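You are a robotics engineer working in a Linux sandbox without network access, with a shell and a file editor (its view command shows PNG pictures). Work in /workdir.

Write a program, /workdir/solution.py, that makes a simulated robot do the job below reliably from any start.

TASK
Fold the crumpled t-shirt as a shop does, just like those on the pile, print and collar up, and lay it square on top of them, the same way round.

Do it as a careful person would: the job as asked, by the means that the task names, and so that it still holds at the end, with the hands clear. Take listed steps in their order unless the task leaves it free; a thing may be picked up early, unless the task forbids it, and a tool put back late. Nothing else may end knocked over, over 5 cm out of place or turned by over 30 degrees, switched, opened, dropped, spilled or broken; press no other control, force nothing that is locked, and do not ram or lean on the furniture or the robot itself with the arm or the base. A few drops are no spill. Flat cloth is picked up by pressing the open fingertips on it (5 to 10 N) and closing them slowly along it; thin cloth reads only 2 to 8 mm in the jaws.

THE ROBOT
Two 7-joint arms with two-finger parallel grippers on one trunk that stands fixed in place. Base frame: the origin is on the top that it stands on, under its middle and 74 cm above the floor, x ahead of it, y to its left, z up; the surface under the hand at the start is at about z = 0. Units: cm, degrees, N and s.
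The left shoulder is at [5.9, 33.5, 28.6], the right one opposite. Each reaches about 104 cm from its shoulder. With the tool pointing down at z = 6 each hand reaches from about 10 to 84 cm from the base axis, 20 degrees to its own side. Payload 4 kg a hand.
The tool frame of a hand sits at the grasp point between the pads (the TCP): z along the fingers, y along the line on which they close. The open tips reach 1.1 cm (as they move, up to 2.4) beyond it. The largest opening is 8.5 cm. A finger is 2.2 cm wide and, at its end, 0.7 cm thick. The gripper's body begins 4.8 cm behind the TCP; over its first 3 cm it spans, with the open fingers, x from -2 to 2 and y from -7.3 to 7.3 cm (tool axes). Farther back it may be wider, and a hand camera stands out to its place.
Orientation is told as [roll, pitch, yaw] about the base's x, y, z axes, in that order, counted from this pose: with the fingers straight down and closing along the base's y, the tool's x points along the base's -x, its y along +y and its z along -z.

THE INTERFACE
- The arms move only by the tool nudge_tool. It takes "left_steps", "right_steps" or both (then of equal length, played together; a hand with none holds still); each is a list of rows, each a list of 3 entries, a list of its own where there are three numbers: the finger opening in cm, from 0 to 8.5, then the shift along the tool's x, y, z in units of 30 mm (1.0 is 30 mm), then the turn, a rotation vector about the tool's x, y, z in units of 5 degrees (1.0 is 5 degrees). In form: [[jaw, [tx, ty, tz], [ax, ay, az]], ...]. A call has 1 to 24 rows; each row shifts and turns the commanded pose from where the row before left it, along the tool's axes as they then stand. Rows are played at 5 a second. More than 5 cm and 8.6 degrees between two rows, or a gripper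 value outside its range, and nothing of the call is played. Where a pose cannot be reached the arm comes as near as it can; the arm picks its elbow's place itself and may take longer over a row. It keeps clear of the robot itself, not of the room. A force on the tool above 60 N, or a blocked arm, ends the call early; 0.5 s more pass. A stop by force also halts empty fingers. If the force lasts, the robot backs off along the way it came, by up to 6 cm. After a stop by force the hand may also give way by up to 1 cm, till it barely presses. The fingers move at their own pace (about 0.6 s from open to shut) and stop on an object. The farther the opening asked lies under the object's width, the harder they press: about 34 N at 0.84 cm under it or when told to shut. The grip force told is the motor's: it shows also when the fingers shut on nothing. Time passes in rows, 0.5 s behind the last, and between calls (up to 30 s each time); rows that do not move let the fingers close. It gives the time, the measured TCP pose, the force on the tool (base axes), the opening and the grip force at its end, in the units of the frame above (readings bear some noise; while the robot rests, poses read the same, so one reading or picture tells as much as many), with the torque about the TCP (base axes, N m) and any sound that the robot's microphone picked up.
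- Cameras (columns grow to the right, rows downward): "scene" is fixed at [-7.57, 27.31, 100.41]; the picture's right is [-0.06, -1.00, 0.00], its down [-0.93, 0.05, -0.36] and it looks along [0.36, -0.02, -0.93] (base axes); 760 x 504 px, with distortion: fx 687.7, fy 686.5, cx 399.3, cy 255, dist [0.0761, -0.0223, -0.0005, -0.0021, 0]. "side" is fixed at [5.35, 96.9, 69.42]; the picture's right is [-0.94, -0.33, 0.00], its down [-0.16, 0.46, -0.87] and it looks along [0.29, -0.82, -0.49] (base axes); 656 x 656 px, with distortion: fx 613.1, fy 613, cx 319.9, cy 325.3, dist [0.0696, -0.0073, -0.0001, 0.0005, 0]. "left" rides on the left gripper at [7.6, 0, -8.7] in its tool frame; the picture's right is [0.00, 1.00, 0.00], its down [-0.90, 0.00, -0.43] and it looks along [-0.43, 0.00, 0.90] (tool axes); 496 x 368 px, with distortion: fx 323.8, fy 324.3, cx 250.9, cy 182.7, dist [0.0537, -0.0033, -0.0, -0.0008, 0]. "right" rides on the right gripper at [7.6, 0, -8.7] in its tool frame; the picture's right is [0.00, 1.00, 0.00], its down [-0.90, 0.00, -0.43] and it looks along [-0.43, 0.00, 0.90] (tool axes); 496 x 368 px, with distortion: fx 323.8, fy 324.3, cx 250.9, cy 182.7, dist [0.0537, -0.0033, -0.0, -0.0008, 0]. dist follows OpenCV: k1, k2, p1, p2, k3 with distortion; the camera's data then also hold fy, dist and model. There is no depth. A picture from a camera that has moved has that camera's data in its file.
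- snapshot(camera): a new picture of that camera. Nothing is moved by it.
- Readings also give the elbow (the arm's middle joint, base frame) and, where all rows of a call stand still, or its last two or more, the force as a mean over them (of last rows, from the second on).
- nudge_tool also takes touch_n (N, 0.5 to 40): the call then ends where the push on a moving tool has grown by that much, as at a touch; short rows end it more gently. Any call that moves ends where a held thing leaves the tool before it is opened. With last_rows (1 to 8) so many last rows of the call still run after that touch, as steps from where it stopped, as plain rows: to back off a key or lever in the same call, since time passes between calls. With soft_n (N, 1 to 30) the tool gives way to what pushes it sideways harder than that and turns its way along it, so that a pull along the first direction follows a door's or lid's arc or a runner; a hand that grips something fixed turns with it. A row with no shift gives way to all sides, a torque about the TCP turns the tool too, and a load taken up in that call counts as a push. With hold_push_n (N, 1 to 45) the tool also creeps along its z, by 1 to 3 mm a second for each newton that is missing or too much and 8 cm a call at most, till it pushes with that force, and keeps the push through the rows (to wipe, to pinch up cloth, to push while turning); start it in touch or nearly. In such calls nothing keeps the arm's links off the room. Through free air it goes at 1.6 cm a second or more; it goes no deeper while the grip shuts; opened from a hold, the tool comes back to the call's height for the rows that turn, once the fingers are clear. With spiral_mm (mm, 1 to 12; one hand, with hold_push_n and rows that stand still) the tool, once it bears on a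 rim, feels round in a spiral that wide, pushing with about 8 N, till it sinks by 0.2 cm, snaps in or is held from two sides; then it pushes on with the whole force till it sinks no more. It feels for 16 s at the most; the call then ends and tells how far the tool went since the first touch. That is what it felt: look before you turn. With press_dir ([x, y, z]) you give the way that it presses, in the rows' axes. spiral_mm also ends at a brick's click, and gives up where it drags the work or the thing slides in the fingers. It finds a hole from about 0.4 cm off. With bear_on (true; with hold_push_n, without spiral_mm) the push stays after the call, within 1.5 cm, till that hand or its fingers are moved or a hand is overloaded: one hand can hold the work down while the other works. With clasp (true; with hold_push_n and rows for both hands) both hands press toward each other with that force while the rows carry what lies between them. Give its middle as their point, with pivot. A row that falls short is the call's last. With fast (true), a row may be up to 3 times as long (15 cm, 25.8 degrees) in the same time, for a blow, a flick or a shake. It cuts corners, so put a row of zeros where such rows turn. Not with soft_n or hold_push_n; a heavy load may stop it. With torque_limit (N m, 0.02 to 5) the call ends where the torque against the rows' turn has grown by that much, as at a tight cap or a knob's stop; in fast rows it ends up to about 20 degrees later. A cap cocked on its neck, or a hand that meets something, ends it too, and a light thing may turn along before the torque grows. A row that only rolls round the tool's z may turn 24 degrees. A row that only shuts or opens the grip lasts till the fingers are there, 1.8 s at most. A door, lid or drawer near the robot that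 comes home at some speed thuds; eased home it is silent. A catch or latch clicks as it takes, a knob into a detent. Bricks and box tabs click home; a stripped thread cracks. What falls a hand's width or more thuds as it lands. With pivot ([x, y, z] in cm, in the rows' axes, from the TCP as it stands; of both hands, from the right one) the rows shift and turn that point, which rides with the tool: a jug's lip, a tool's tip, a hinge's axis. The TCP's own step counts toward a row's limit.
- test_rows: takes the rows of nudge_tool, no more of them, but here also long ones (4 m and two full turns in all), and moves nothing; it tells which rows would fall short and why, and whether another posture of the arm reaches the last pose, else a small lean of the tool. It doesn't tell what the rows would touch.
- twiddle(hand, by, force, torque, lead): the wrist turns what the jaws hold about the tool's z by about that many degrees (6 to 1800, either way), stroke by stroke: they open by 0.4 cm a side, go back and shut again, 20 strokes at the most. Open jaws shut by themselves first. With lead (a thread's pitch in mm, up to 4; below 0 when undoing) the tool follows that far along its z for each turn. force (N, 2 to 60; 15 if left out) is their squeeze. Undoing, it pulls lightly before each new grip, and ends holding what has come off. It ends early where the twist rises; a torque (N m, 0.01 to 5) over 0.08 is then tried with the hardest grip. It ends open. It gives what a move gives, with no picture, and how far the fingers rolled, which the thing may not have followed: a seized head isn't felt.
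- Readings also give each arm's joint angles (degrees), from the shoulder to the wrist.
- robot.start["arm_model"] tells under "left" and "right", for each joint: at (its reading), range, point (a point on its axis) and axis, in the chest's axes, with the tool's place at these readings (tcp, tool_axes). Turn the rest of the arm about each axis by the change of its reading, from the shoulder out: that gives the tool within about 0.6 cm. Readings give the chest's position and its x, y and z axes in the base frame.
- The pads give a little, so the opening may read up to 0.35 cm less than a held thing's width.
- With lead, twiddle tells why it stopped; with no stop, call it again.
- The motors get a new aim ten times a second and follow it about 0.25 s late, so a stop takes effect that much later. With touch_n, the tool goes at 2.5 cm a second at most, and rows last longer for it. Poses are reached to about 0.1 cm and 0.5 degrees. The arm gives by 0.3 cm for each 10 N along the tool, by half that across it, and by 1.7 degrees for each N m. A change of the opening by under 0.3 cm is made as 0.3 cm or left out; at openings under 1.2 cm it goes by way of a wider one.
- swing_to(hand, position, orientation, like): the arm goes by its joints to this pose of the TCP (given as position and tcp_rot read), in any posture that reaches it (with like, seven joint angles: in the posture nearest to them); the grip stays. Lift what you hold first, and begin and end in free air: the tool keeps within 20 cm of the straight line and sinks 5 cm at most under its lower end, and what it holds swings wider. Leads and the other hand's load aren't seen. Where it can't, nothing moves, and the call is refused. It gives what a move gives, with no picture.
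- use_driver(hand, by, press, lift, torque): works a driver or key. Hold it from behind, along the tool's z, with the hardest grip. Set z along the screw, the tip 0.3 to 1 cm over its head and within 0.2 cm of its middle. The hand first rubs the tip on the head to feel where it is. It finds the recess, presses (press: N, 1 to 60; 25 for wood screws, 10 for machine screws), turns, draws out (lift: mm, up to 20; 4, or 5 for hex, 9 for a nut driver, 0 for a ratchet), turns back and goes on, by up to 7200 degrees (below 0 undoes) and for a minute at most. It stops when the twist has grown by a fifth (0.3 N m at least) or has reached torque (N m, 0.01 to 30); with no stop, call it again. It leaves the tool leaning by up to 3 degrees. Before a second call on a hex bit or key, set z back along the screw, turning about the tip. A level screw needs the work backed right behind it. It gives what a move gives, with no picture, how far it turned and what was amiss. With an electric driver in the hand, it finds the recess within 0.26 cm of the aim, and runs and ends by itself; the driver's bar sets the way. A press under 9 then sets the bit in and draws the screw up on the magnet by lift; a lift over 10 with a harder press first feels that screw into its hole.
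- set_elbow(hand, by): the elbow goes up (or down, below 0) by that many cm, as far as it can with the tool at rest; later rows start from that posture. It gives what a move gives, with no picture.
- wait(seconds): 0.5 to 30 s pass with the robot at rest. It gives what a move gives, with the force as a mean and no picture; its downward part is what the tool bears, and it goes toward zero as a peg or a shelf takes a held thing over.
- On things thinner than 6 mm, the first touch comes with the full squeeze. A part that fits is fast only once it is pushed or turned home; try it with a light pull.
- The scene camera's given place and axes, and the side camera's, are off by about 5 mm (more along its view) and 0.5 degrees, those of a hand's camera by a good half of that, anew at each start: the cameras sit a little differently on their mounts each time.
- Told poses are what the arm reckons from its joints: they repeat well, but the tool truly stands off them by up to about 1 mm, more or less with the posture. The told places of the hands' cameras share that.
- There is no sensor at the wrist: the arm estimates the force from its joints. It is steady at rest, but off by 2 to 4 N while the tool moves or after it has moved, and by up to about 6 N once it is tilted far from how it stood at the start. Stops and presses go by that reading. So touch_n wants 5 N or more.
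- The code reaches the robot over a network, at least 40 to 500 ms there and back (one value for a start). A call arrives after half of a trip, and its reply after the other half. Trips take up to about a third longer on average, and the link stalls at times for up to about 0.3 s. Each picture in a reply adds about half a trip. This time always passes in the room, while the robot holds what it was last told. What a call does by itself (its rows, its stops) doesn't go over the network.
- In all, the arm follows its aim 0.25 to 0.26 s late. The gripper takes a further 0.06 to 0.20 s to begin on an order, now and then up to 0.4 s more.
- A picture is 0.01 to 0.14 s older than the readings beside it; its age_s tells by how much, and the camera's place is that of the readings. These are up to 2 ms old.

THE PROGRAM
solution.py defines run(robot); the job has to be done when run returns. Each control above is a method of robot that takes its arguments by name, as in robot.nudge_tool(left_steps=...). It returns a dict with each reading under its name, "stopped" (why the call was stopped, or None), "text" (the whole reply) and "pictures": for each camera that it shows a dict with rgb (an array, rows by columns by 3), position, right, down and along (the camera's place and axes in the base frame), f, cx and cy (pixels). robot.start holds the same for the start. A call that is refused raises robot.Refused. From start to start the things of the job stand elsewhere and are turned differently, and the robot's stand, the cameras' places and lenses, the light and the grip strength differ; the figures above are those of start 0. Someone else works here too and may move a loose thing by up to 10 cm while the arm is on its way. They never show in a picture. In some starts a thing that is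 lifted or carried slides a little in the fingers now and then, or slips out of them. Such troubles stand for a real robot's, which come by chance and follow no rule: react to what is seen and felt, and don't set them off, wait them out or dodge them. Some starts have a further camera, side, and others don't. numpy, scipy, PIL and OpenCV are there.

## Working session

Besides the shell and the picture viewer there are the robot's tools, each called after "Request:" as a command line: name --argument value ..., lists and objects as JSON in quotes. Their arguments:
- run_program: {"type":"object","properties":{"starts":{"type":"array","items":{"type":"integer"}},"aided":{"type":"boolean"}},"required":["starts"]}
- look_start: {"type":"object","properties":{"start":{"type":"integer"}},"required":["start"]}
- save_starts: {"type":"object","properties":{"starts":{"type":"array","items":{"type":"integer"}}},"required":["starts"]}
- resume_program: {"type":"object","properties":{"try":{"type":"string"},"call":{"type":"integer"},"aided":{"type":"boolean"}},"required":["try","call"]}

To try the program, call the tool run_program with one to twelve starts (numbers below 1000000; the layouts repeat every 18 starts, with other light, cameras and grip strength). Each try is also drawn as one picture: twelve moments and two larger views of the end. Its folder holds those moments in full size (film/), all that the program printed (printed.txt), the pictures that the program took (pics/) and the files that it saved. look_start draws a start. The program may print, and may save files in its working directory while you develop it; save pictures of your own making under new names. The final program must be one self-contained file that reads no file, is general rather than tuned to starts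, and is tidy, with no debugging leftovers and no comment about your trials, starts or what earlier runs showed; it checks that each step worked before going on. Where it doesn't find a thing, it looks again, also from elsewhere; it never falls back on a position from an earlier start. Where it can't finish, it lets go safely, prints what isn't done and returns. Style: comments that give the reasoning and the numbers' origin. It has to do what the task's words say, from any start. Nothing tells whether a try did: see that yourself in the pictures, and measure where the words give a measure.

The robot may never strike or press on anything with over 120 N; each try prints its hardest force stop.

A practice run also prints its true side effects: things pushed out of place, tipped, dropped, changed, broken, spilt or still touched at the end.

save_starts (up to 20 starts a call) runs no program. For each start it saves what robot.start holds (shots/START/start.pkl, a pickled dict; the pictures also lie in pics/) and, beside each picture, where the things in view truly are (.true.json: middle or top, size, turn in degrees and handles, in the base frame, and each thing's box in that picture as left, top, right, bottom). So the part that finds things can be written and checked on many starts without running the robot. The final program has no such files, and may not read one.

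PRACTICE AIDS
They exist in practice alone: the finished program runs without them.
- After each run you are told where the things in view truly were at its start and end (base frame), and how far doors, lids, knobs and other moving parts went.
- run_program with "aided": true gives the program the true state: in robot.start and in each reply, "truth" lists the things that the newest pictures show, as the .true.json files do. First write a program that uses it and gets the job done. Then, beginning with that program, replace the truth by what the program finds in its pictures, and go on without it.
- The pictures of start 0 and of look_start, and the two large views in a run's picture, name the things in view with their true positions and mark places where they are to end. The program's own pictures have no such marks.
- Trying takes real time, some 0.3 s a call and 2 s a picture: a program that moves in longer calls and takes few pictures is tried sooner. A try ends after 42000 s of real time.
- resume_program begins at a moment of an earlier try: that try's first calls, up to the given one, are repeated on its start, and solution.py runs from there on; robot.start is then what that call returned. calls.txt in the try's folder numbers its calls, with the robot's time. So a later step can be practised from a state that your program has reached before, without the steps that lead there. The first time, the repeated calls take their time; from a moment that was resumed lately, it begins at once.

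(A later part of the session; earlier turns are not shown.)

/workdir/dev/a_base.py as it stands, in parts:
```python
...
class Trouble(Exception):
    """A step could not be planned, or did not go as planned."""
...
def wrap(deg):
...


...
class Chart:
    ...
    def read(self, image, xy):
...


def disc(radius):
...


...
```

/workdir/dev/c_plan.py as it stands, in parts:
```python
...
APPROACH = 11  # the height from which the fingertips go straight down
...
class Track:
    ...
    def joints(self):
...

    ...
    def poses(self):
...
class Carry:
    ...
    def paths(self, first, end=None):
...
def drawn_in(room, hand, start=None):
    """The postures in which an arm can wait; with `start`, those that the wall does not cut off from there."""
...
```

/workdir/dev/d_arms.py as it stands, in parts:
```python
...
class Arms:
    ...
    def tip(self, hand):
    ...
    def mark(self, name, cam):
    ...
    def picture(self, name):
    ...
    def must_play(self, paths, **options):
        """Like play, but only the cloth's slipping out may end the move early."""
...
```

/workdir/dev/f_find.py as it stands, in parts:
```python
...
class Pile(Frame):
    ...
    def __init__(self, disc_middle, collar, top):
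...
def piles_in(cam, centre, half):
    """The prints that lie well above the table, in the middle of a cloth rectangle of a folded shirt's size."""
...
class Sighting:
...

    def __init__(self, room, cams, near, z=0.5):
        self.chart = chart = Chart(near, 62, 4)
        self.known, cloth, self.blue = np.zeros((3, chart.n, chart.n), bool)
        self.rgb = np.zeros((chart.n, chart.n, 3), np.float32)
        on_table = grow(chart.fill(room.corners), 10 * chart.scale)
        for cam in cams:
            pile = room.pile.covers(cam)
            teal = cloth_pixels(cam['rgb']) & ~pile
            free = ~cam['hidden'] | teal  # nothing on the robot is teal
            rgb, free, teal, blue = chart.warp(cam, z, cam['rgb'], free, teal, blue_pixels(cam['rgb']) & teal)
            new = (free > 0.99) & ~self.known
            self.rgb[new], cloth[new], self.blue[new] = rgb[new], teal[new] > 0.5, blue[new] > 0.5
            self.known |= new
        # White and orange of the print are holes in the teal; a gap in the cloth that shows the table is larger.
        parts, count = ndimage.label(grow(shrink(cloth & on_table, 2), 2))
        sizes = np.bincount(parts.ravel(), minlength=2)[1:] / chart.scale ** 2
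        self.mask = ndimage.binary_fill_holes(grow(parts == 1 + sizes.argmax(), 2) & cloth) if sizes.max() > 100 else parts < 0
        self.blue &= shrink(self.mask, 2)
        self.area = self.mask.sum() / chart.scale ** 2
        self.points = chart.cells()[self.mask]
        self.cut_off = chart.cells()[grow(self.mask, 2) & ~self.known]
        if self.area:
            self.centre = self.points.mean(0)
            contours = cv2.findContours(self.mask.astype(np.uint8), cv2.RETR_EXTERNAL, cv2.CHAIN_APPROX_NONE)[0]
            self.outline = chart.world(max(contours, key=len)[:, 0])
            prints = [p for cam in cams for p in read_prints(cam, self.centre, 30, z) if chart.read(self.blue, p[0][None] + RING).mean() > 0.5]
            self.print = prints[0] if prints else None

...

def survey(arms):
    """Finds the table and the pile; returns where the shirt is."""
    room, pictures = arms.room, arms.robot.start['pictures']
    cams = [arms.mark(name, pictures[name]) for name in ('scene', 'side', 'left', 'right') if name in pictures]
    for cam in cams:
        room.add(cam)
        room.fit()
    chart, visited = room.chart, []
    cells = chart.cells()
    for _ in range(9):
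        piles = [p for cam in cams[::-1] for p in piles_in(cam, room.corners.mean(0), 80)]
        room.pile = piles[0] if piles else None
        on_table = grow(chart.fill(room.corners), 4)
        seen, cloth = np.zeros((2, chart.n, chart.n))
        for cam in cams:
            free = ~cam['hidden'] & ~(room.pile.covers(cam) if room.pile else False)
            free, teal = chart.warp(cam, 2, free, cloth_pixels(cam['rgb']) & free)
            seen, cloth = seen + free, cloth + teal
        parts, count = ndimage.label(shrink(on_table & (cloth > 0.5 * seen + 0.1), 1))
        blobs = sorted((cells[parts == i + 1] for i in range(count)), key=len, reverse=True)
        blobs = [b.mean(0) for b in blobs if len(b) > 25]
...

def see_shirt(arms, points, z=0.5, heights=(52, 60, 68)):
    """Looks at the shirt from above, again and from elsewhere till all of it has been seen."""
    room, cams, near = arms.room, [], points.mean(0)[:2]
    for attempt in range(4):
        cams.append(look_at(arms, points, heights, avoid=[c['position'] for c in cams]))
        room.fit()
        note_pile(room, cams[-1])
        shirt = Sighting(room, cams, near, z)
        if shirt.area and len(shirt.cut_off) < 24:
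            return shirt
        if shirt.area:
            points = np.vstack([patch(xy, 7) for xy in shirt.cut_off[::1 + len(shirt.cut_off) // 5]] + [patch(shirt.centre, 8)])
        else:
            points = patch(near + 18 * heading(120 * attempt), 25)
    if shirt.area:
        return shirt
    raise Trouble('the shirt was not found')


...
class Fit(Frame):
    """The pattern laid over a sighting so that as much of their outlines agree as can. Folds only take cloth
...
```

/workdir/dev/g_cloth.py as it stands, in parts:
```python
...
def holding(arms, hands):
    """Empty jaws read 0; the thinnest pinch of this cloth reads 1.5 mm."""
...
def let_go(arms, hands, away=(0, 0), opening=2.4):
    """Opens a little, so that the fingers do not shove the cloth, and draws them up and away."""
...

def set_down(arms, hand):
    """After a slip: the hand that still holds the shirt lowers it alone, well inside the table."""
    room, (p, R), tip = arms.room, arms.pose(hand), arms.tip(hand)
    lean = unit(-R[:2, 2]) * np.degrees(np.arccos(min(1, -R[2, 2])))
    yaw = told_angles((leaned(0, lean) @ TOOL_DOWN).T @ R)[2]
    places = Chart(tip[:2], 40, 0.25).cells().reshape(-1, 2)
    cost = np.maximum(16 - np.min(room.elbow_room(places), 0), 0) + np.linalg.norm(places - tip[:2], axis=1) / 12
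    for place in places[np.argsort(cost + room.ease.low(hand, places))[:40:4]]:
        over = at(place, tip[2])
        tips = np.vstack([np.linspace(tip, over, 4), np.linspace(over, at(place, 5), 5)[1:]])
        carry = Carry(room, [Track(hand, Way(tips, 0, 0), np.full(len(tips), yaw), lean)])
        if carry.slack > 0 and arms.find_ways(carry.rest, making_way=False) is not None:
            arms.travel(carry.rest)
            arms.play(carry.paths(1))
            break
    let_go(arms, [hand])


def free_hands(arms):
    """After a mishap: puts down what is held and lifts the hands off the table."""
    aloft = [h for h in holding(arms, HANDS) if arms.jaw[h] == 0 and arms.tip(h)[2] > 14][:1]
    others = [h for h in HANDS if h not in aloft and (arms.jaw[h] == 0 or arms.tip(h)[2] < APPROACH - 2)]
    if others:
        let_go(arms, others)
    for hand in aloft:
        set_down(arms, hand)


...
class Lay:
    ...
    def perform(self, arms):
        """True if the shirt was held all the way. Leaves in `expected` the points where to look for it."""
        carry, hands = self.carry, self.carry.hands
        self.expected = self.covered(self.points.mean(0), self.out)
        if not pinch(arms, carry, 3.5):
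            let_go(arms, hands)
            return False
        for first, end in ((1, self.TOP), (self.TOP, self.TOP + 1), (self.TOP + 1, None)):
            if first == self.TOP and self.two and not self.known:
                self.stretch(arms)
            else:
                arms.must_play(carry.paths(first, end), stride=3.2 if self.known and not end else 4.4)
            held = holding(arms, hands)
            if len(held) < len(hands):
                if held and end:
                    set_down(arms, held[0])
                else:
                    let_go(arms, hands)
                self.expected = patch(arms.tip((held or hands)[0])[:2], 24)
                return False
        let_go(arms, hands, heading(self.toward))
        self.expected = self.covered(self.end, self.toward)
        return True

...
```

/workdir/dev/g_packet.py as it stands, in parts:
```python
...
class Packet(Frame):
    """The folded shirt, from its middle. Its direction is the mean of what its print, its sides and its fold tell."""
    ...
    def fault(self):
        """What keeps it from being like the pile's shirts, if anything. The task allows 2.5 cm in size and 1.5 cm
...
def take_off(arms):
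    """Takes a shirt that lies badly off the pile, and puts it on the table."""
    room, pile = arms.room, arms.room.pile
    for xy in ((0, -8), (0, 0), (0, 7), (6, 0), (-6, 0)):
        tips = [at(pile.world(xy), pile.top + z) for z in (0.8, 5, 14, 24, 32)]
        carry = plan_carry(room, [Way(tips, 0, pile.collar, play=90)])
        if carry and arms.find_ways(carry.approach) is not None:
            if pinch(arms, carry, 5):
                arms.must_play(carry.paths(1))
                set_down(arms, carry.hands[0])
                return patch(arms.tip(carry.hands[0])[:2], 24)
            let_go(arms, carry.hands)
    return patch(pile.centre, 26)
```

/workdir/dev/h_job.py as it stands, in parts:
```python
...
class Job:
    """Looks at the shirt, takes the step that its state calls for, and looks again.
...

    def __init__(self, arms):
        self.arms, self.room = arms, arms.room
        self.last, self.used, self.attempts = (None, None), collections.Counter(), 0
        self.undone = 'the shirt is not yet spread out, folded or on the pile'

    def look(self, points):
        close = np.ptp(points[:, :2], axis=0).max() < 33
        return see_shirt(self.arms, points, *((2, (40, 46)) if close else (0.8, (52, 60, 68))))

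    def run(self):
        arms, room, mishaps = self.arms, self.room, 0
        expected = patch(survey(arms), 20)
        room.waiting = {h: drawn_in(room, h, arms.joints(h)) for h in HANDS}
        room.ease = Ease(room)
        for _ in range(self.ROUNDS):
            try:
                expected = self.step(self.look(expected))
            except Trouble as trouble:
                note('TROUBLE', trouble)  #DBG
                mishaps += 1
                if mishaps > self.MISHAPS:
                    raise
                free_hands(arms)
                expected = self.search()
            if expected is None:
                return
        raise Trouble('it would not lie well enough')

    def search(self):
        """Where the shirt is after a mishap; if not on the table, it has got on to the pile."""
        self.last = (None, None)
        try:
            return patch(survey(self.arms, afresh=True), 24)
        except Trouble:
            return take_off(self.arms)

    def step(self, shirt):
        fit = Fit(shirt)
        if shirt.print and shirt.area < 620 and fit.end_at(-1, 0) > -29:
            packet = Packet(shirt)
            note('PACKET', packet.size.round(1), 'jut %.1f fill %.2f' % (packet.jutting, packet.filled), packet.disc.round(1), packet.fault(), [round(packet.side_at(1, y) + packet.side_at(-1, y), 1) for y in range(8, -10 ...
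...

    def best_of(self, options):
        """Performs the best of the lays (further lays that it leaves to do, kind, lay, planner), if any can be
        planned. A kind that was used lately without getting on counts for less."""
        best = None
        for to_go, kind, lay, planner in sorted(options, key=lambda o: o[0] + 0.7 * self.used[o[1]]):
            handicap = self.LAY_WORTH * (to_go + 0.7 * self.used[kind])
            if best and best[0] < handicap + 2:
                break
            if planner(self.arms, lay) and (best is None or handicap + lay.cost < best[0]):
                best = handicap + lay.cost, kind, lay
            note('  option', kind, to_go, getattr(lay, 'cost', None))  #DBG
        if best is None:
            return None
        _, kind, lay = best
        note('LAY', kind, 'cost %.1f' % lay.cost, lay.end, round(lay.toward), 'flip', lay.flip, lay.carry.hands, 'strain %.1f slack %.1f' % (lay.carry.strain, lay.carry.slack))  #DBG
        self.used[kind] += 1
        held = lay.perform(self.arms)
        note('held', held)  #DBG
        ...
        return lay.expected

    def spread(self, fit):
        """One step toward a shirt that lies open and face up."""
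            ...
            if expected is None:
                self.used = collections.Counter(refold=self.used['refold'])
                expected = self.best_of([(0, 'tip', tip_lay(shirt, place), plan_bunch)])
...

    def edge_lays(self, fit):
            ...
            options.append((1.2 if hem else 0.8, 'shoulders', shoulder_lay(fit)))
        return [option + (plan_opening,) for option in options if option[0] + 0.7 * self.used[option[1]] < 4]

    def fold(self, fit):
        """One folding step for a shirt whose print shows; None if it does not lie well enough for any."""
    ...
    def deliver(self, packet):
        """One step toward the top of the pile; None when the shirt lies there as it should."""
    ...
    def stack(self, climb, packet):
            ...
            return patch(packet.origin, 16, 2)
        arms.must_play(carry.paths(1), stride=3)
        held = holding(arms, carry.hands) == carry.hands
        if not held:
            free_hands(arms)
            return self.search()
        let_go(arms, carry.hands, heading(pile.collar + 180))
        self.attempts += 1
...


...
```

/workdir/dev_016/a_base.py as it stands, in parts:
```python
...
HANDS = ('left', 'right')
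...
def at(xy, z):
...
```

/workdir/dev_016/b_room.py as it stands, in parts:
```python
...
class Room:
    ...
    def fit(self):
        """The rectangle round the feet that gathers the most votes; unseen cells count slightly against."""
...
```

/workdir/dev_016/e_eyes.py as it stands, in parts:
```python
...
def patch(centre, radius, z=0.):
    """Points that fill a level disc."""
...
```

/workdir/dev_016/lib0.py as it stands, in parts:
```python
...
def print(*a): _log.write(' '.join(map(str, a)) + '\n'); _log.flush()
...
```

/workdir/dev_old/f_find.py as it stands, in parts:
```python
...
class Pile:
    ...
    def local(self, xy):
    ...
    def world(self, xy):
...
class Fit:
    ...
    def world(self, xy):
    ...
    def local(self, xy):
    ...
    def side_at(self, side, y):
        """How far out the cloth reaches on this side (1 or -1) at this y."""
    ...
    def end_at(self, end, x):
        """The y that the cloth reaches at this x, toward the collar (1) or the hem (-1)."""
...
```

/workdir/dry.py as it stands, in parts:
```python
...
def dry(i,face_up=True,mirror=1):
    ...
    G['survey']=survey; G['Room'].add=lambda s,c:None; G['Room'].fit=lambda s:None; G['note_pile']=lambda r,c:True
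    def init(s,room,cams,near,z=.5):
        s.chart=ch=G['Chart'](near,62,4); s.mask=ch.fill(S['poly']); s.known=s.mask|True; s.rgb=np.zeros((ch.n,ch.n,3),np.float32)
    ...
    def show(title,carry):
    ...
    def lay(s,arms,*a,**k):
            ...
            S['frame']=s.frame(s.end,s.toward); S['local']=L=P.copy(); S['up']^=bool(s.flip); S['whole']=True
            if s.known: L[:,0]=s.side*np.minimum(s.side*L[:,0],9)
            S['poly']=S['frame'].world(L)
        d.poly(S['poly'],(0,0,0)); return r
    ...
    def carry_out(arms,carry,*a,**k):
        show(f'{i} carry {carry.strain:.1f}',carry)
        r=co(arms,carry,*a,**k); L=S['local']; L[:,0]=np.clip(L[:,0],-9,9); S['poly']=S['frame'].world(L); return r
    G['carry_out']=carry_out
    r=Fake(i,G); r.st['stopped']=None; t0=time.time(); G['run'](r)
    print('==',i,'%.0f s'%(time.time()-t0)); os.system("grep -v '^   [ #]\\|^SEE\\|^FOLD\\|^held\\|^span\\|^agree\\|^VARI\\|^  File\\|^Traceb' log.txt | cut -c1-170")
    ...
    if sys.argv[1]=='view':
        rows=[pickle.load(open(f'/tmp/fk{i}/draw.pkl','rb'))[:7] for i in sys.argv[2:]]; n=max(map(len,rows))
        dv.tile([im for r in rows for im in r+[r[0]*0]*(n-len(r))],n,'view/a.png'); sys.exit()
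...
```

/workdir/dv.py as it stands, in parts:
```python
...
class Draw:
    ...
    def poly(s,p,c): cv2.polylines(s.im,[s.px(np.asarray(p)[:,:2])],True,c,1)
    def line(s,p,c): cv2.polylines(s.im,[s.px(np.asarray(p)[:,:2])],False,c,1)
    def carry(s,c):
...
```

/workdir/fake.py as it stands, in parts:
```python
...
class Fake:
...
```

```bash
cd /workdir && python3 - <<'E'
def sub(f,a,b):
    s=open(f).read(); assert s.count(a)>=1,(f,a); open(f,'w').write(s.replace(a,b,1))
f='dev/f_find.py'
sub(f,'''def survey(arms):
    """Finds the table and the pile; returns where the shirt is."""
    room, pictures = arms.room, arms.robot.start['pictures']
    cams = [arms.mark(name, pictures[name]) for name in ('scene', 'side', 'left', 'right') if name in pictures]
''','''def survey(arms, cams, pile=None):
    """Finds the table and, unless it is given, the pile; returns where the shirt is."""
    room = arms.room
''')
sub(f,'''        piles = [p for cam in cams[::-1] for p in piles_in(cam, room.corners.mean(0), 80)]
        room.pile = piles[0] if piles else None
''','''        room.pile = pile or next((p for cam in cams[::-1] for p in piles_in(cam, room.corners.mean(0), 80)), None)
''')
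sub(f,'''def see_shirt(arms, points, z=0.5, heights=(52, 60, 68)):
    """Looks at the shirt from above, again and from elsewhere till all of it has been seen."""
    room, cams, near = arms.room, [], points.mean(0)[:2]
''','''def see_shirt(arms, points):
    """Looks at the shirt from above, again and from elsewhere till all of it has been seen.
    Points above the table tell of a folded shirt, which is seen from nearer."""
    room, cams, near = arms.room, [], points.mean(0)[:2]
    z, heights = (2, (40, 46)) if points[0, 2] else (0.8, (52, 60, 68))
''')
sub(f,"def __init__(self, room, cams, near, z=0.5):","def __init__(self, room, cams, near, z):")
f='dev/g_cloth.py'
sub(f,'''    """After a mishap: puts down what is held and lifts the hands off the table."""
    aloft = [h for h in holding(arms, HANDS) if arms.jaw[h] == 0 and arms.tip(h)[2] > 14][:1]
''','''    """After a mishap: puts down what is held and lifts the hands off the table.
    Returns the points where to look for the shirt, if it was held."""
    held = [h for h in holding(arms, HANDS) if arms.jaw[h] == 0]
    aloft = [h for h in held if arms.tip(h)[2] > 7][:1]
''')
sub(f,'''        set_down(arms, hand)


class Ease''','''        set_down(arms, hand)
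    return patch(arms.tip((aloft + held)[0])[:2], 24) if held else None


class Ease''')
sub(f,'''        over = at(place, tip[2])
        tips = np.vstack([np.linspace(tip, over, 4), np.linspace(over, at(place, 5), 5)[1:]])''','''        over = at(place, max(tip[2], 20))
        tips = np.vstack([np.linspace(tip, over, 4), np.linspace(over, at(place, 5), 5)[1:]])''')
sub(f,'''            held = holding(arms, hands)
            if len(held) < len(hands):
                if held and end:
                    set_down(arms, held[0])
                else:
                    let_go(arms, hands)
                self.expected = patch(arms.tip((held or hands)[0])[:2], 24)
                return False
''','''            if holding(arms, hands) != hands:
                self.expected = free_hands(arms)
                return False
''')
sub(f,'''    held = [h for h in holding(arms, HANDS) if arms.jaw[h] == 0]
    aloft = [h for h in held if arms.tip(h)[2] > 7][:1]
    others = [h for h in HANDS if h not in aloft and (arms.jaw[h] == 0 or arms.tip(h)[2] < APPROACH - 2)]
''','''    shut = [h for h in HANDS if arms.jaw[h] == 0]
    aloft = [h for h in holding(arms, shut) if arms.tip(h)[2] > 7][:1]
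    others = [h for h in HANDS if h not in aloft and (h in shut or arms.tip(h)[2] < APPROACH - 2)]
''')
sub(f,"    return patch(arms.tip((aloft + held)[0])[:2], 24) if held else None","    return patch(np.mean([arms.tip(h)[:2] for h in aloft or shut], 0), 24) if shut else None")
sub(f,"Returns the points where to look for the shirt, if it was held.","Returns the points where to look for the shirt, if a hand had shut on it.")
sub('dev/g_packet.py','''                set_down(arms, carry.hands[0])
                return patch(arms.tip(carry.hands[0])[:2], 24)
''','''                return free_hands(arms)
''')
f='dev/h_job.py'
s=open(f).read()
a=s.index("    def __init__(self, arms):\n        self.arms, self.room = arms, arms.room"); b=s.index("    def best_of")
s=s[:a]+'''    def __init__(self, arms):
        self.arms, self.room = arms, arms.room
        self.last, self.used = (None, None), collections.Counter()
        self.refolds, self.attempts, self.at_pile = 0, 0, False
        self.undone = 'the shirt is not yet spread out, folded or on the pile'

    def look(self, points):
        arms = self.arms
        try:
            return see_shirt(arms, points)
        except Trouble:
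            return see_shirt(arms, take_off(arms) if self.at_pile else
                             patch(survey(arms, [arms.picture('scene')], self.room.pile), 24))

    def run(self):
        arms, room, pictures, mishaps = self.arms, self.room, self.arms.robot.start['pictures'], 0
        cams = [arms.mark(name, pictures[name]) for name in ('scene', 'side', 'left', 'right') if name in pictures]
        expected = patch(survey(arms, cams), 20)
        room.waiting = {h: drawn_in(room, h, arms.joints(h)) for h in HANDS}
        room.ease = Ease(room)
        for _ in range(self.ROUNDS):
            try:
                expected = self.step(self.look(expected))
            except Trouble as trouble:
                note('TROUBLE', trouble)  #DBG
                mishaps, self.last = mishaps + 1, (None, None)
                if mishaps > self.MISHAPS:
                    raise
                put_down = free_hands(arms)
                expected = expected if put_down is None else put_down
            if expected is None:
                return
        raise Trouble('it would not lie well enough')

    def step(self, shirt):
        fit, self.at_pile = Fit(shirt), False
        if shirt.print and shirt.area < 620 and fit.end_at(-1, 0) > -29:
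            packet = Packet(shirt)
            note('PACKET', packet.size.round(1), 'jut %.1f fill %.2f' % (packet.jutting, packet.filled), packet.disc.round(1), packet.fault(), [round(packet.side_at(1, y) + packet.side_at(-1, y), 1) for y in range(8, -10, -4)], self.room.pile.local(packet.origin).round(1), round(wrap(packet.collar - self.room.pile.collar)))  #DBG
            self.used.clear()
            if not packet.fault() or self.refolds >= self.ATTEMPTS:
                return self.deliver(packet)
            self.refolds += 1
        elif shirt.print:
            expected = self.fold(fit)
            if expected is not None:
                return expected
        self.undone = 'the shirt is not yet spread out, folded or on the pile'
        return self.spread(Fit(shirt) if shirt.print else fit)

'''+s[b:]
s=s.replace('''            if best and best[0] < handicap + 2:
''','''            if handicap + 2 > (best[0] if best else 4.5 * self.LAY_WORTH):
''').replace("self.used = collections.Counter(refold=self.used['refold'])","self.used.clear()")
s=s.replace(" for option in options if option[0] + 0.7 * self.used[option[1]] < 4]"," for option in options]")
s=s.replace('''        arms.must_play(carry.paths(1), stride=3)
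        held = holding(arms, carry.hands) == carry.hands
        if not held:
            free_hands(arms)
            return self.search()
''','''        self.at_pile = True
        arms.must_play(carry.paths(1), stride=3)
        if holding(arms, carry.hands) != carry.hands:
            return free_hands(arms)
''')
open(f,'w').write(s)

s=open('dry.py').read()
s=s.replace("def survey(arms):","def survey(arms,*a):").replace("def init(s,room,cams,near,z=.5)","def init(s,room,cams,near,z)")
s=s.replace("            if s.known: L[:,0]=s.side*np.minimum(s.side*L[:,0],9)\n","            sd=np.sign(s.middle[0])\n            if s.known and abs(s.middle[0])>5: L[:,0]=sd*np.minimum(sd*L[:,0],8.2)\n")
s=s.replace("r=co(arms,carry,*a,**k); L=S['local']; L[:,0]=np.clip(L[:,0],-9,9); S['poly']=S['frame'].world(L); return r",
"""r=co(arms,carry,*a,**k); L=S['local']; L[:,0]=np.clip(L[:,0],-9,9)
        if a[1]==4: L[:,1]=np.maximum(L[:,1],-22); S['frame']=Fr(S['frame'].world((0,-4)),S['frame'].collar)
        S['poly']=S['frame'].world(L); return r""")
s=s.replace("    r=Fake(i,G)","""    sl=G['slide']
    def slide(arms,poses):
        d=dv.Draw(src,f'{i} slide'); d.poly(S['poly'],(0,160,0)); d.line(poses[:,:2],(255,0,0)); S['draw'].append(d)
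        p=sl(arms,poses); k=poses[np.linalg.norm(poses[:,:2]-p,axis=1).argmin()]; S['frame']=Fr(k[:2]+10.5*H(k[2]),k[2]); S['poly']=S['frame'].world(S['local']); d.poly(S['poly'],(0,0,0)); return p
    G['slide']=slide; G['fault_on_pile']=lambda *a:None
    st=G['Job'].stack
    def stack(s,c,p): show(f'{i} climb {c.carry.strain:.1f}',c.carry); return st(s,c,p)
    G['Job'].stack=stack; G['Fit'].face_up=lambda s:S['up']
    r=Fake(i,G)""").replace("[:7] for i","[:9] for i").replace("^agree","^OPEN\\\\|^PACK\\\\|^FAULT\\\\|^  opt")
open('dry.py','w').write(s)
E
cat > dev/x4.py <<'E'


def note(*a): print(*a)
_n = [0]
_look = Job.look
def _logged(self, points):
    shirt = _look(self, points)
    t = [t for t in self.arms.robot.truth or [] if 'neck' in t]
    print('SEE', _n[0], 'area %.0f blue %.0f' % (shirt.area, shirt.blue.sum() / 16), t and [t[0][k] for k in ('lies_open', 'own_corners', 'neck', 'top_z')]); _n[0] += 1
    return shirt
Job.look = _logged
Job.ROUNDS = 14
Job.ATTEMPTS = 0
_job = run
def run(robot):
    _job(robot)
    print('SEE end', robot.truth)
E
./build.sh dev/x4.py && export OMP_NUM_THREADS=1 && (timeout 560 python3 dry.py 17 2 16 > /tmp/d1.txt 2>&1 & timeout 560 python3 dry.py 1 15 14 > /tmp/d2.txt 2>&1; wait); cat /tmp/d1.txt /tmp/d2.txt
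```

```text
LAY tip cost 0.6 [51. 21.] 14 flip False ['right'] strain 0.2 slack 1.4
LAY pair cost 0.4 [51. 33.] -1 flip True ['left', 'right'] strain 0.2 slack 2.6
LAY shoulders cost 2.0 [36. 36.] 89 flip False ['right', 'left'] strain 2.6 slack 1.4
LAY fold cost 1.6 [51. 27.] -1 flip False ['left', 'right'] strain 0.6 slack 1.3
TUCK ['left', 'right'] strain 1.3 slack 1.3
TUCK ['right', 'left'] strain 0.9 slack 0.9
SLIDE left 25 [ 0.  0. 87.] [[43.0, 33.0, 87.0], [44.0, 13.0, 65.0], [48.0, -3.0, 22.0], [50.0, -4.0, 25.0]]
CLIMB ['left', 'right'] strain 4.5 slack 1.1 [[[-1.0, 8.0], [-9.0, 0.0]], [[10.0, -12.0], [18.0, 0.0]]]
== 17 24 s
LAY tip cost 0.1 [48. 33.] 60 flip False ['left'] strain 0.0 slack 2.5
LAY pair cost 0.1 [ 51. -21.] 0 flip True ['left', 'right'] strain 0.0 slack 1.3
LAY shoulders cost 1.7 [30. 12.] 105 flip False ['right', 'left'] strain 1.3 slack 1.0
LAY fold cost 2.1 [45. -9.] 345 flip False ['left', 'right'] strain 0.7 slack 1.1
TUCK ['left', 'right'] strain 2.7 slack 1.2
TUCK ['left', 'right'] strain 1.0 slack 2.5
SLIDE right 25 [ 0.  0. 74.] [[39.0, -1.0, 434.0], [41.0, -19.0, 410.0], [43.0, -37.0, 382.0], [43.0, -55.0, 357.0]]
CLIMB ['left', 'right'] strain 11.0 slack 0.1 [[[2.0, 32.0], [27.0, 18.0]], [[0.0, 0.0], [-9.0, 0.0]]]
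== 2 31 s
LAY tip cost 5.5 [ 51. -18.] 330 flip False ['left'] strain 0.3 slack 1.0
LAY tip cost 1.4 [18. 12.] 134 flip False ['right'] strain 0.2 slack 1.8
LAY tip cost 0.4 [ 54. -18.] 330 flip False ['right'] strain 0.0 slack 1.1
LAY tip cost 1.3 [18. 12.] 134 flip False ['right'] strain 0.2 slack 1.6
LAY tip cost 0.4 [ 54. -18.] 330 flip False ['right'] strain 0.0 slack 1.1
LAY tip cost 1.3 [18. 12.] 134 flip False ['right'] strain 0.2 slack 1.6
LAY tip cost 0.4 [ 54. -18.] 330 flip False ['right'] strain 0.0 slack 1.1
LAY tip cost 1.3 [18. 12.] 134 flip False ['right'] strain 0.2 slack 1.6
LAY tip cost 0.4 [ 54. -18.] 330 flip False ['right'] strain 0.0 slack 1.1
LAY tip cost 1.3 [18. 12.] 134 flip False ['right'] strain 0.2 slack 1.6
LAY tip cost 0.4 [ 54. -18.] 330 flip False ['right'] strain 0.0 slack 1.1
LAY tip cost 1.3 [18. 12.] 134 flip False ['right'] strain 0.2 slack 1.6
LAY tip cost 0.4 [ 54. -18.] 330 flip False ['right'] strain 0.0 slack 1.1
LAY tip cost 1.3 [18. 12.] 134 flip False ['right'] strain 0.2 slack 1.6
Not done: the shirt is not yet spread out, folded or on the pile (it would not lie well enough).
== 16 25 s
LAY tip cost 0.4 [36. 12.] 104 flip False ['right'] strain 0.3 slack 1.6
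LAY pair cost 1.2 [45.  0.] 44 flip True ['left', 'right'] strain 0.3 slack 1.1
LAY shoulders cost 3.2 [21.  0.] 150 flip False ['right', 'left'] strain 2.1 slack 0.8
LAY fold cost 1.9 [48. -6.] 60 flip False ['left', 'right'] strain 2.1 slack 1.1
TUCK ['left', 'right'] strain 0.9 slack 2.6
TUCK ['right', 'left'] strain 1.0 slack 1.7
SLIDE right 25 [  0.   0. 163.] [[39.0, -10.0, 148.0], [47.0, -18.0, 100.0], [58.0, -27.0, 38.0], [62.0, -40.0, 11.0]]
CLIMB ['left', 'right'] strain 4.6 slack 0.9 [[[2.0, 32.0], [-9.0, 18.0]], [[0.0, 0.0], [-9.0, -9.0]]]
== 1 27 s
LAY tip cost 0.1 [45. 33.] 60 flip False ['left'] strain 0.0 slack 2.0
LAY pair cost 0.0 [ 48. -36.] 345 flip True ['left', 'right'] strain 0.0 slack 1.1
LAY shoulders cost 3.1 [36. 30.] 90 flip False ['right', 'left'] strain 3.0 slack 1.1
LAY fold cost 1.5 [51.  3.] 345 flip False ['left', 'right'] strain 1.3 slack 1.0
TUCK ['left', 'right'] strain 1.2 slack 1.3
TUCK ['left', 'right'] strain 1.1 slack 1.4
SLIDE right 25 [ 0.  0. 89.] [[45.0, 11.0, 434.0], [45.0, -15.0, 399.0], [44.0, -41.0, 372.0], [42.0, -65.0, 342.0]]
CLIMB ['left', 'right'] strain 13.6 slack 0.8 [[[2.0, 48.0], [27.0, 36.0]], [[0.0, 0.0], [-9.0, 0.0]]]
== 15 25 s
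LAY tip cost 7.3 [12. 15.] 0 flip False ['left'] strain 4.4 slack 0.6
LAY tip cost 4.0 [-12.  15.] 180 flip False ['left'] strain 0.7 slack 0.9
LAY tip cost 3.3 [12. 15.] 0 flip False ['left'] strain 1.3 slack 0.8
LAY tip cost 4.0 [-12.  15.] 180 flip False ['left'] strain 0.7 slack 0.9
LAY tip cost 3.3 [12. 15.] 0 flip False ['left'] strain 1.3 slack 0.8
LAY tip cost 4.0 [-12.  15.] 180 flip False ['left'] strain 0.7 slack 0.9
LAY tip cost 3.3 [12. 15.] 0 flip False ['left'] strain 1.3 slack 0.8
LAY tip cost 4.0 [-12.  15.] 180 flip False ['left'] strain 0.7 slack 0.9
LAY tip cost 3.3 [12. 15.] 0 flip False ['left'] strain 1.3 slack 0.8
LAY tip cost 4.0 [-12.  15.] 180 flip False ['left'] strain 0.7 slack 0.9
LAY tip cost 3.3 [12. 15.] 0 flip False ['left'] strain 1.3 slack 0.8
LAY tip cost 4.0 [-12.  15.] 180 flip False ['left'] strain 0.7 slack 0.9
LAY tip cost 3.3 [12. 15.] 0 flip False ['left'] strain 1.3 slack 0.8
LAY tip cost 4.0 [-12.  15.] 180 flip False ['left'] strain 0.7 slack 0.9
Not done: the shirt is not yet spread out, folded or on the pile (it would not lie well enough).
== 14 33 s
```

```bash
cd /workdir && export OMP_NUM_THREADS=1 && (timeout 560 python3 dry.py 0 4 6 8 3 5 > /tmp/d1.txt 2>&1 & timeout 560 python3 dry.py 9 10 11 13 7 12 > /tmp/d2.txt 2>&1; wait); cat /tmp/d1.txt /tmp/d2.txt | cut -c1-120 | sed 's/strain/st/; s/slack/sl/; s/.left./L/; s/.right./R/; s/ cost//; s/LAY //; s/flip //; s/\[\[.*//' | awk '{printf "%s | ", $0} /^==/{print ""}'; python3 dry.py view 16 14 8 10 11
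```

```text
tip 0.9 [48. 30.] 30 False [R] st 0.6 sl 1.7 | pair 0.3 [48. 33.] 0 True [L, R] st 0.3 sl 1.0 | shoulders 5.1 [36. 33.] 75 False [R, L] st 5.3 sl 0.1 | fold 5.3 [21. 33.] 180 False [L, R] st 1.6 sl 1.2 | TUCK [L, R] st 0.6 sl 1.4 | TUCK [R, L] st 4.3 sl 0.3 | SLIDEL25 [  0. -20. 136.]  | CLIMB [L, R] st 4.8 sl 0.8  | == 0 36 s | 
tip 0.3 [45. 33.] 60 False [L] st 0.0 sl 1.3 | pair 0.3 [ 48. -21.] 0 True [L, R] st 0.4 sl 0.9 | shoulders 2.5 [27. 12.] 105 False [R, L] st 1.2 sl 1.1 | fold 2.7 [42.  0.] 0 False [L, R] st 0.8 sl 2.6 | TUCK [L, R] st 2.7 sl 1.2 | TUCK [L, R] st 1.1 sl 2.2 | SLIDER25 [  0.   0. 119.]  | CLIMB [L, R] st 19.3 sl 0.3  | == 4 28 s | 
tip 0.1 [42. 24.] 91 False [R] st 0.0 sl 1.1 | pair 0.0 [51. 21.] 1 True [L, R] st 0.0 sl 1.9 | shoulders 1.3 [33. 21.] 106 False [R, L] st 0.7 sl 1.0 | fold 2.2 [45.  9.] 16 False [L, R] st 0.7 sl 1.4 | TUCK [L, R] st 2.8 sl 1.1 | TUCK [L, R] st 1.3 sl 1.3 | SLIDER25 [  0.   0. 135.]  | CLIMB [L, R] st 4.5 sl 0.9  | == 6 25 s | 
tip 1.4 [51. -9.] 330 False [L] st 0.0 sl 1.0 | pair 10.9 [15.  3.] 136 False [R, L] st 5.4 sl 0.1 | side 36.0 [ 6. -3.] 150 False [R, L] st 4.6 sl 0.2 | fold 25.6 [15.  0.] 150 False [R, L] st 10.1 sl 0.2 | TUCK [R, L] st 2.7 sl 0.8 | TUCK [L, R] st 0.9 sl 1.2 | SLIDEL25 [  0. -10. 179.]  | CLIMB [L, R] st 2.6 sl 1.0  | == 8 47 s | 
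tip 0.0 [45. 21.] 90 False [R] st 0.1 sl 0.9 | pair 0.0 [51. 27.] 0 True [L, R] st 0.0 sl 2.5 | shoulders 1.3 [36. 30.] 90 False [R, L] st 1.4 sl 1.0 | fold 1.5 [51.  3.] 345 False [L, R] st 1.3 sl 1.0 | TUCK [L, R] st 1.2 sl 1.3 | TUCK [L, R] st 1.1 sl 1.4 | SLIDEL25 [ 0.  0. 74.]  | CLIMB [L, R] st 7.5 sl 0.8  | == 3 23 s | 
tip 0.3 [42. 27.] 89 False [R] st 0.0 sl 1.1 | pair 0.1 [51. 27.] -1 True [L, R] st 0.2 sl 1.7 | shoulders 1.3 [36. 30.] 89 False [R, L] st 1.4 sl 1.4 | fold 2.2 [51.  9.] -1 False [L, R] st 0.7 sl 1.0 | TUCK [L, R] st 1.8 sl 1.2 | TUCK [L, R] st 1.2 sl 1.0 | SLIDER25 [  0.   0. 132.]  | CLIMB [L, R] st 6.3 sl 0.8  | == 5 28 s | 
tip 0.1 [45. 33.] 60 False [L] st 0.0 sl 1.1 | pair 0.1 [45. 12.] 345 True [L, R] st 0.0 sl 2.1 | shoulders 1.5 [36. 30.] 90 False [R, L] st 1.6 sl 1.1 | fold 1.5 [51.  3.] 345 False [L, R] st 1.3 sl 1.0 | TUCK [L, R] st 1.2 sl 1.3 | TUCK [L, R] st 1.1 sl 1.4 | SLIDER25 [  0.   0. 134.]  | CLIMB [L, R] st 5.5 sl 0.8  | == 9 24 s | 
tip 0.6 [36.  6.] 120 False [R] st 0.2 sl 1.3 | pair 2.1 [ 66. -15.] 46 True [L, R] st 1.5 sl 1.1 | shoulders 7.4 [ 33. -21.] 286 False [R, L] st 4.7 sl 0.5 | fold 3.5 [39.  3.] 60 False [R, L] st 1.8 sl 0.5 | TUCK [R, L] st 0.8 sl 2.1 | TUCK [L, R] st 3.2 sl 0.9 | SLIDEL25 [  0.   0. -13.]  | CLIMB [L, R] st 5.6 sl 1.0  | == 10 26 s | 
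tip 0.6 [ 57. -12.] 345 False [L] st 0.0 sl 1.4 | pair 0.8 [45. -3.] 45 False [R, L] st 0.1 sl 2.0 | shoulders 2.8 [ 36. -27.] 285 False [R, L] st 3.1 sl 0.5 | fold 2.9 [42. -3.] 390 False [R, L] st 0.9 sl 1.0 | TUCK [R, L] st 1.3 sl 1.2 | TUCK [R, L] st 2.2 sl 0.7 | SLIDER25 [ 0.  0. 61.]  | CLIMB [L, R] st 6.8 sl 1.0  | == 11 41 s | 
tip 0.6 [33.  6.] 120 False [R] st 0.2 sl 1.4 | pair 3.5 [39.  3.] 60 True [L, R] st 1.3 sl 0.7 | shoulders 4.0 [ 33. -24.] 285 False [R, L] st 2.9 sl 1.0 | fold 3.8 [39.  3.] 60 False [R, L] st 2.2 sl 0.4 | TUCK [R, L] st 0.8 sl 2.0 | TUCK [L, R] st 3.3 sl 0.9 | SLIDER25 [ 0.  0. 76.]  | CLIMB [L, R] st 5.8 sl 0.8  | == 13 34 s | 
tip 0.9 [48. 30.] 30 False [R] st 0.4 sl 1.8 | pair 0.3 [51. 24.] 0 True [L, R] st 0.2 sl 1.0 | shoulders 2.1 [36. 36.] 90 False [R, L] st 2.2 sl 1.2 | fold 2.5 [51. 33.] 0 False [L, R] st 0.8 sl 0.8 | TUCK [L, R] st 1.3 sl 2.0 | TUCK [R, L] st 1.4 sl 0.7 | SLIDEL25 [   0.   20. -106.]  | CLIMB [L, R] st 2.8 sl 0.9  | == 7 21 s | 
tip 0.0 [42. 21.] 90 False [R] st 0.0 sl 1.2 | pair 0.0 [51. 24.] 0 True [L, R] st 0.0 sl 2.3 | shoulders 1.4 [36. 30.] 90 False [R, L] st 1.4 sl 1.0 | fold 2.0 [48.  9.] 15 False [L, R] st 1.2 sl 2.3 | TUCK [L, R] st 2.2 sl 0.9 | TUCK [L, R] st 1.5 sl 1.3 | SLIDER25 [  0.   0. 134.]  | CLIMB [L, R] st 6.3 sl 0.8  | == 12 25 s | 
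```

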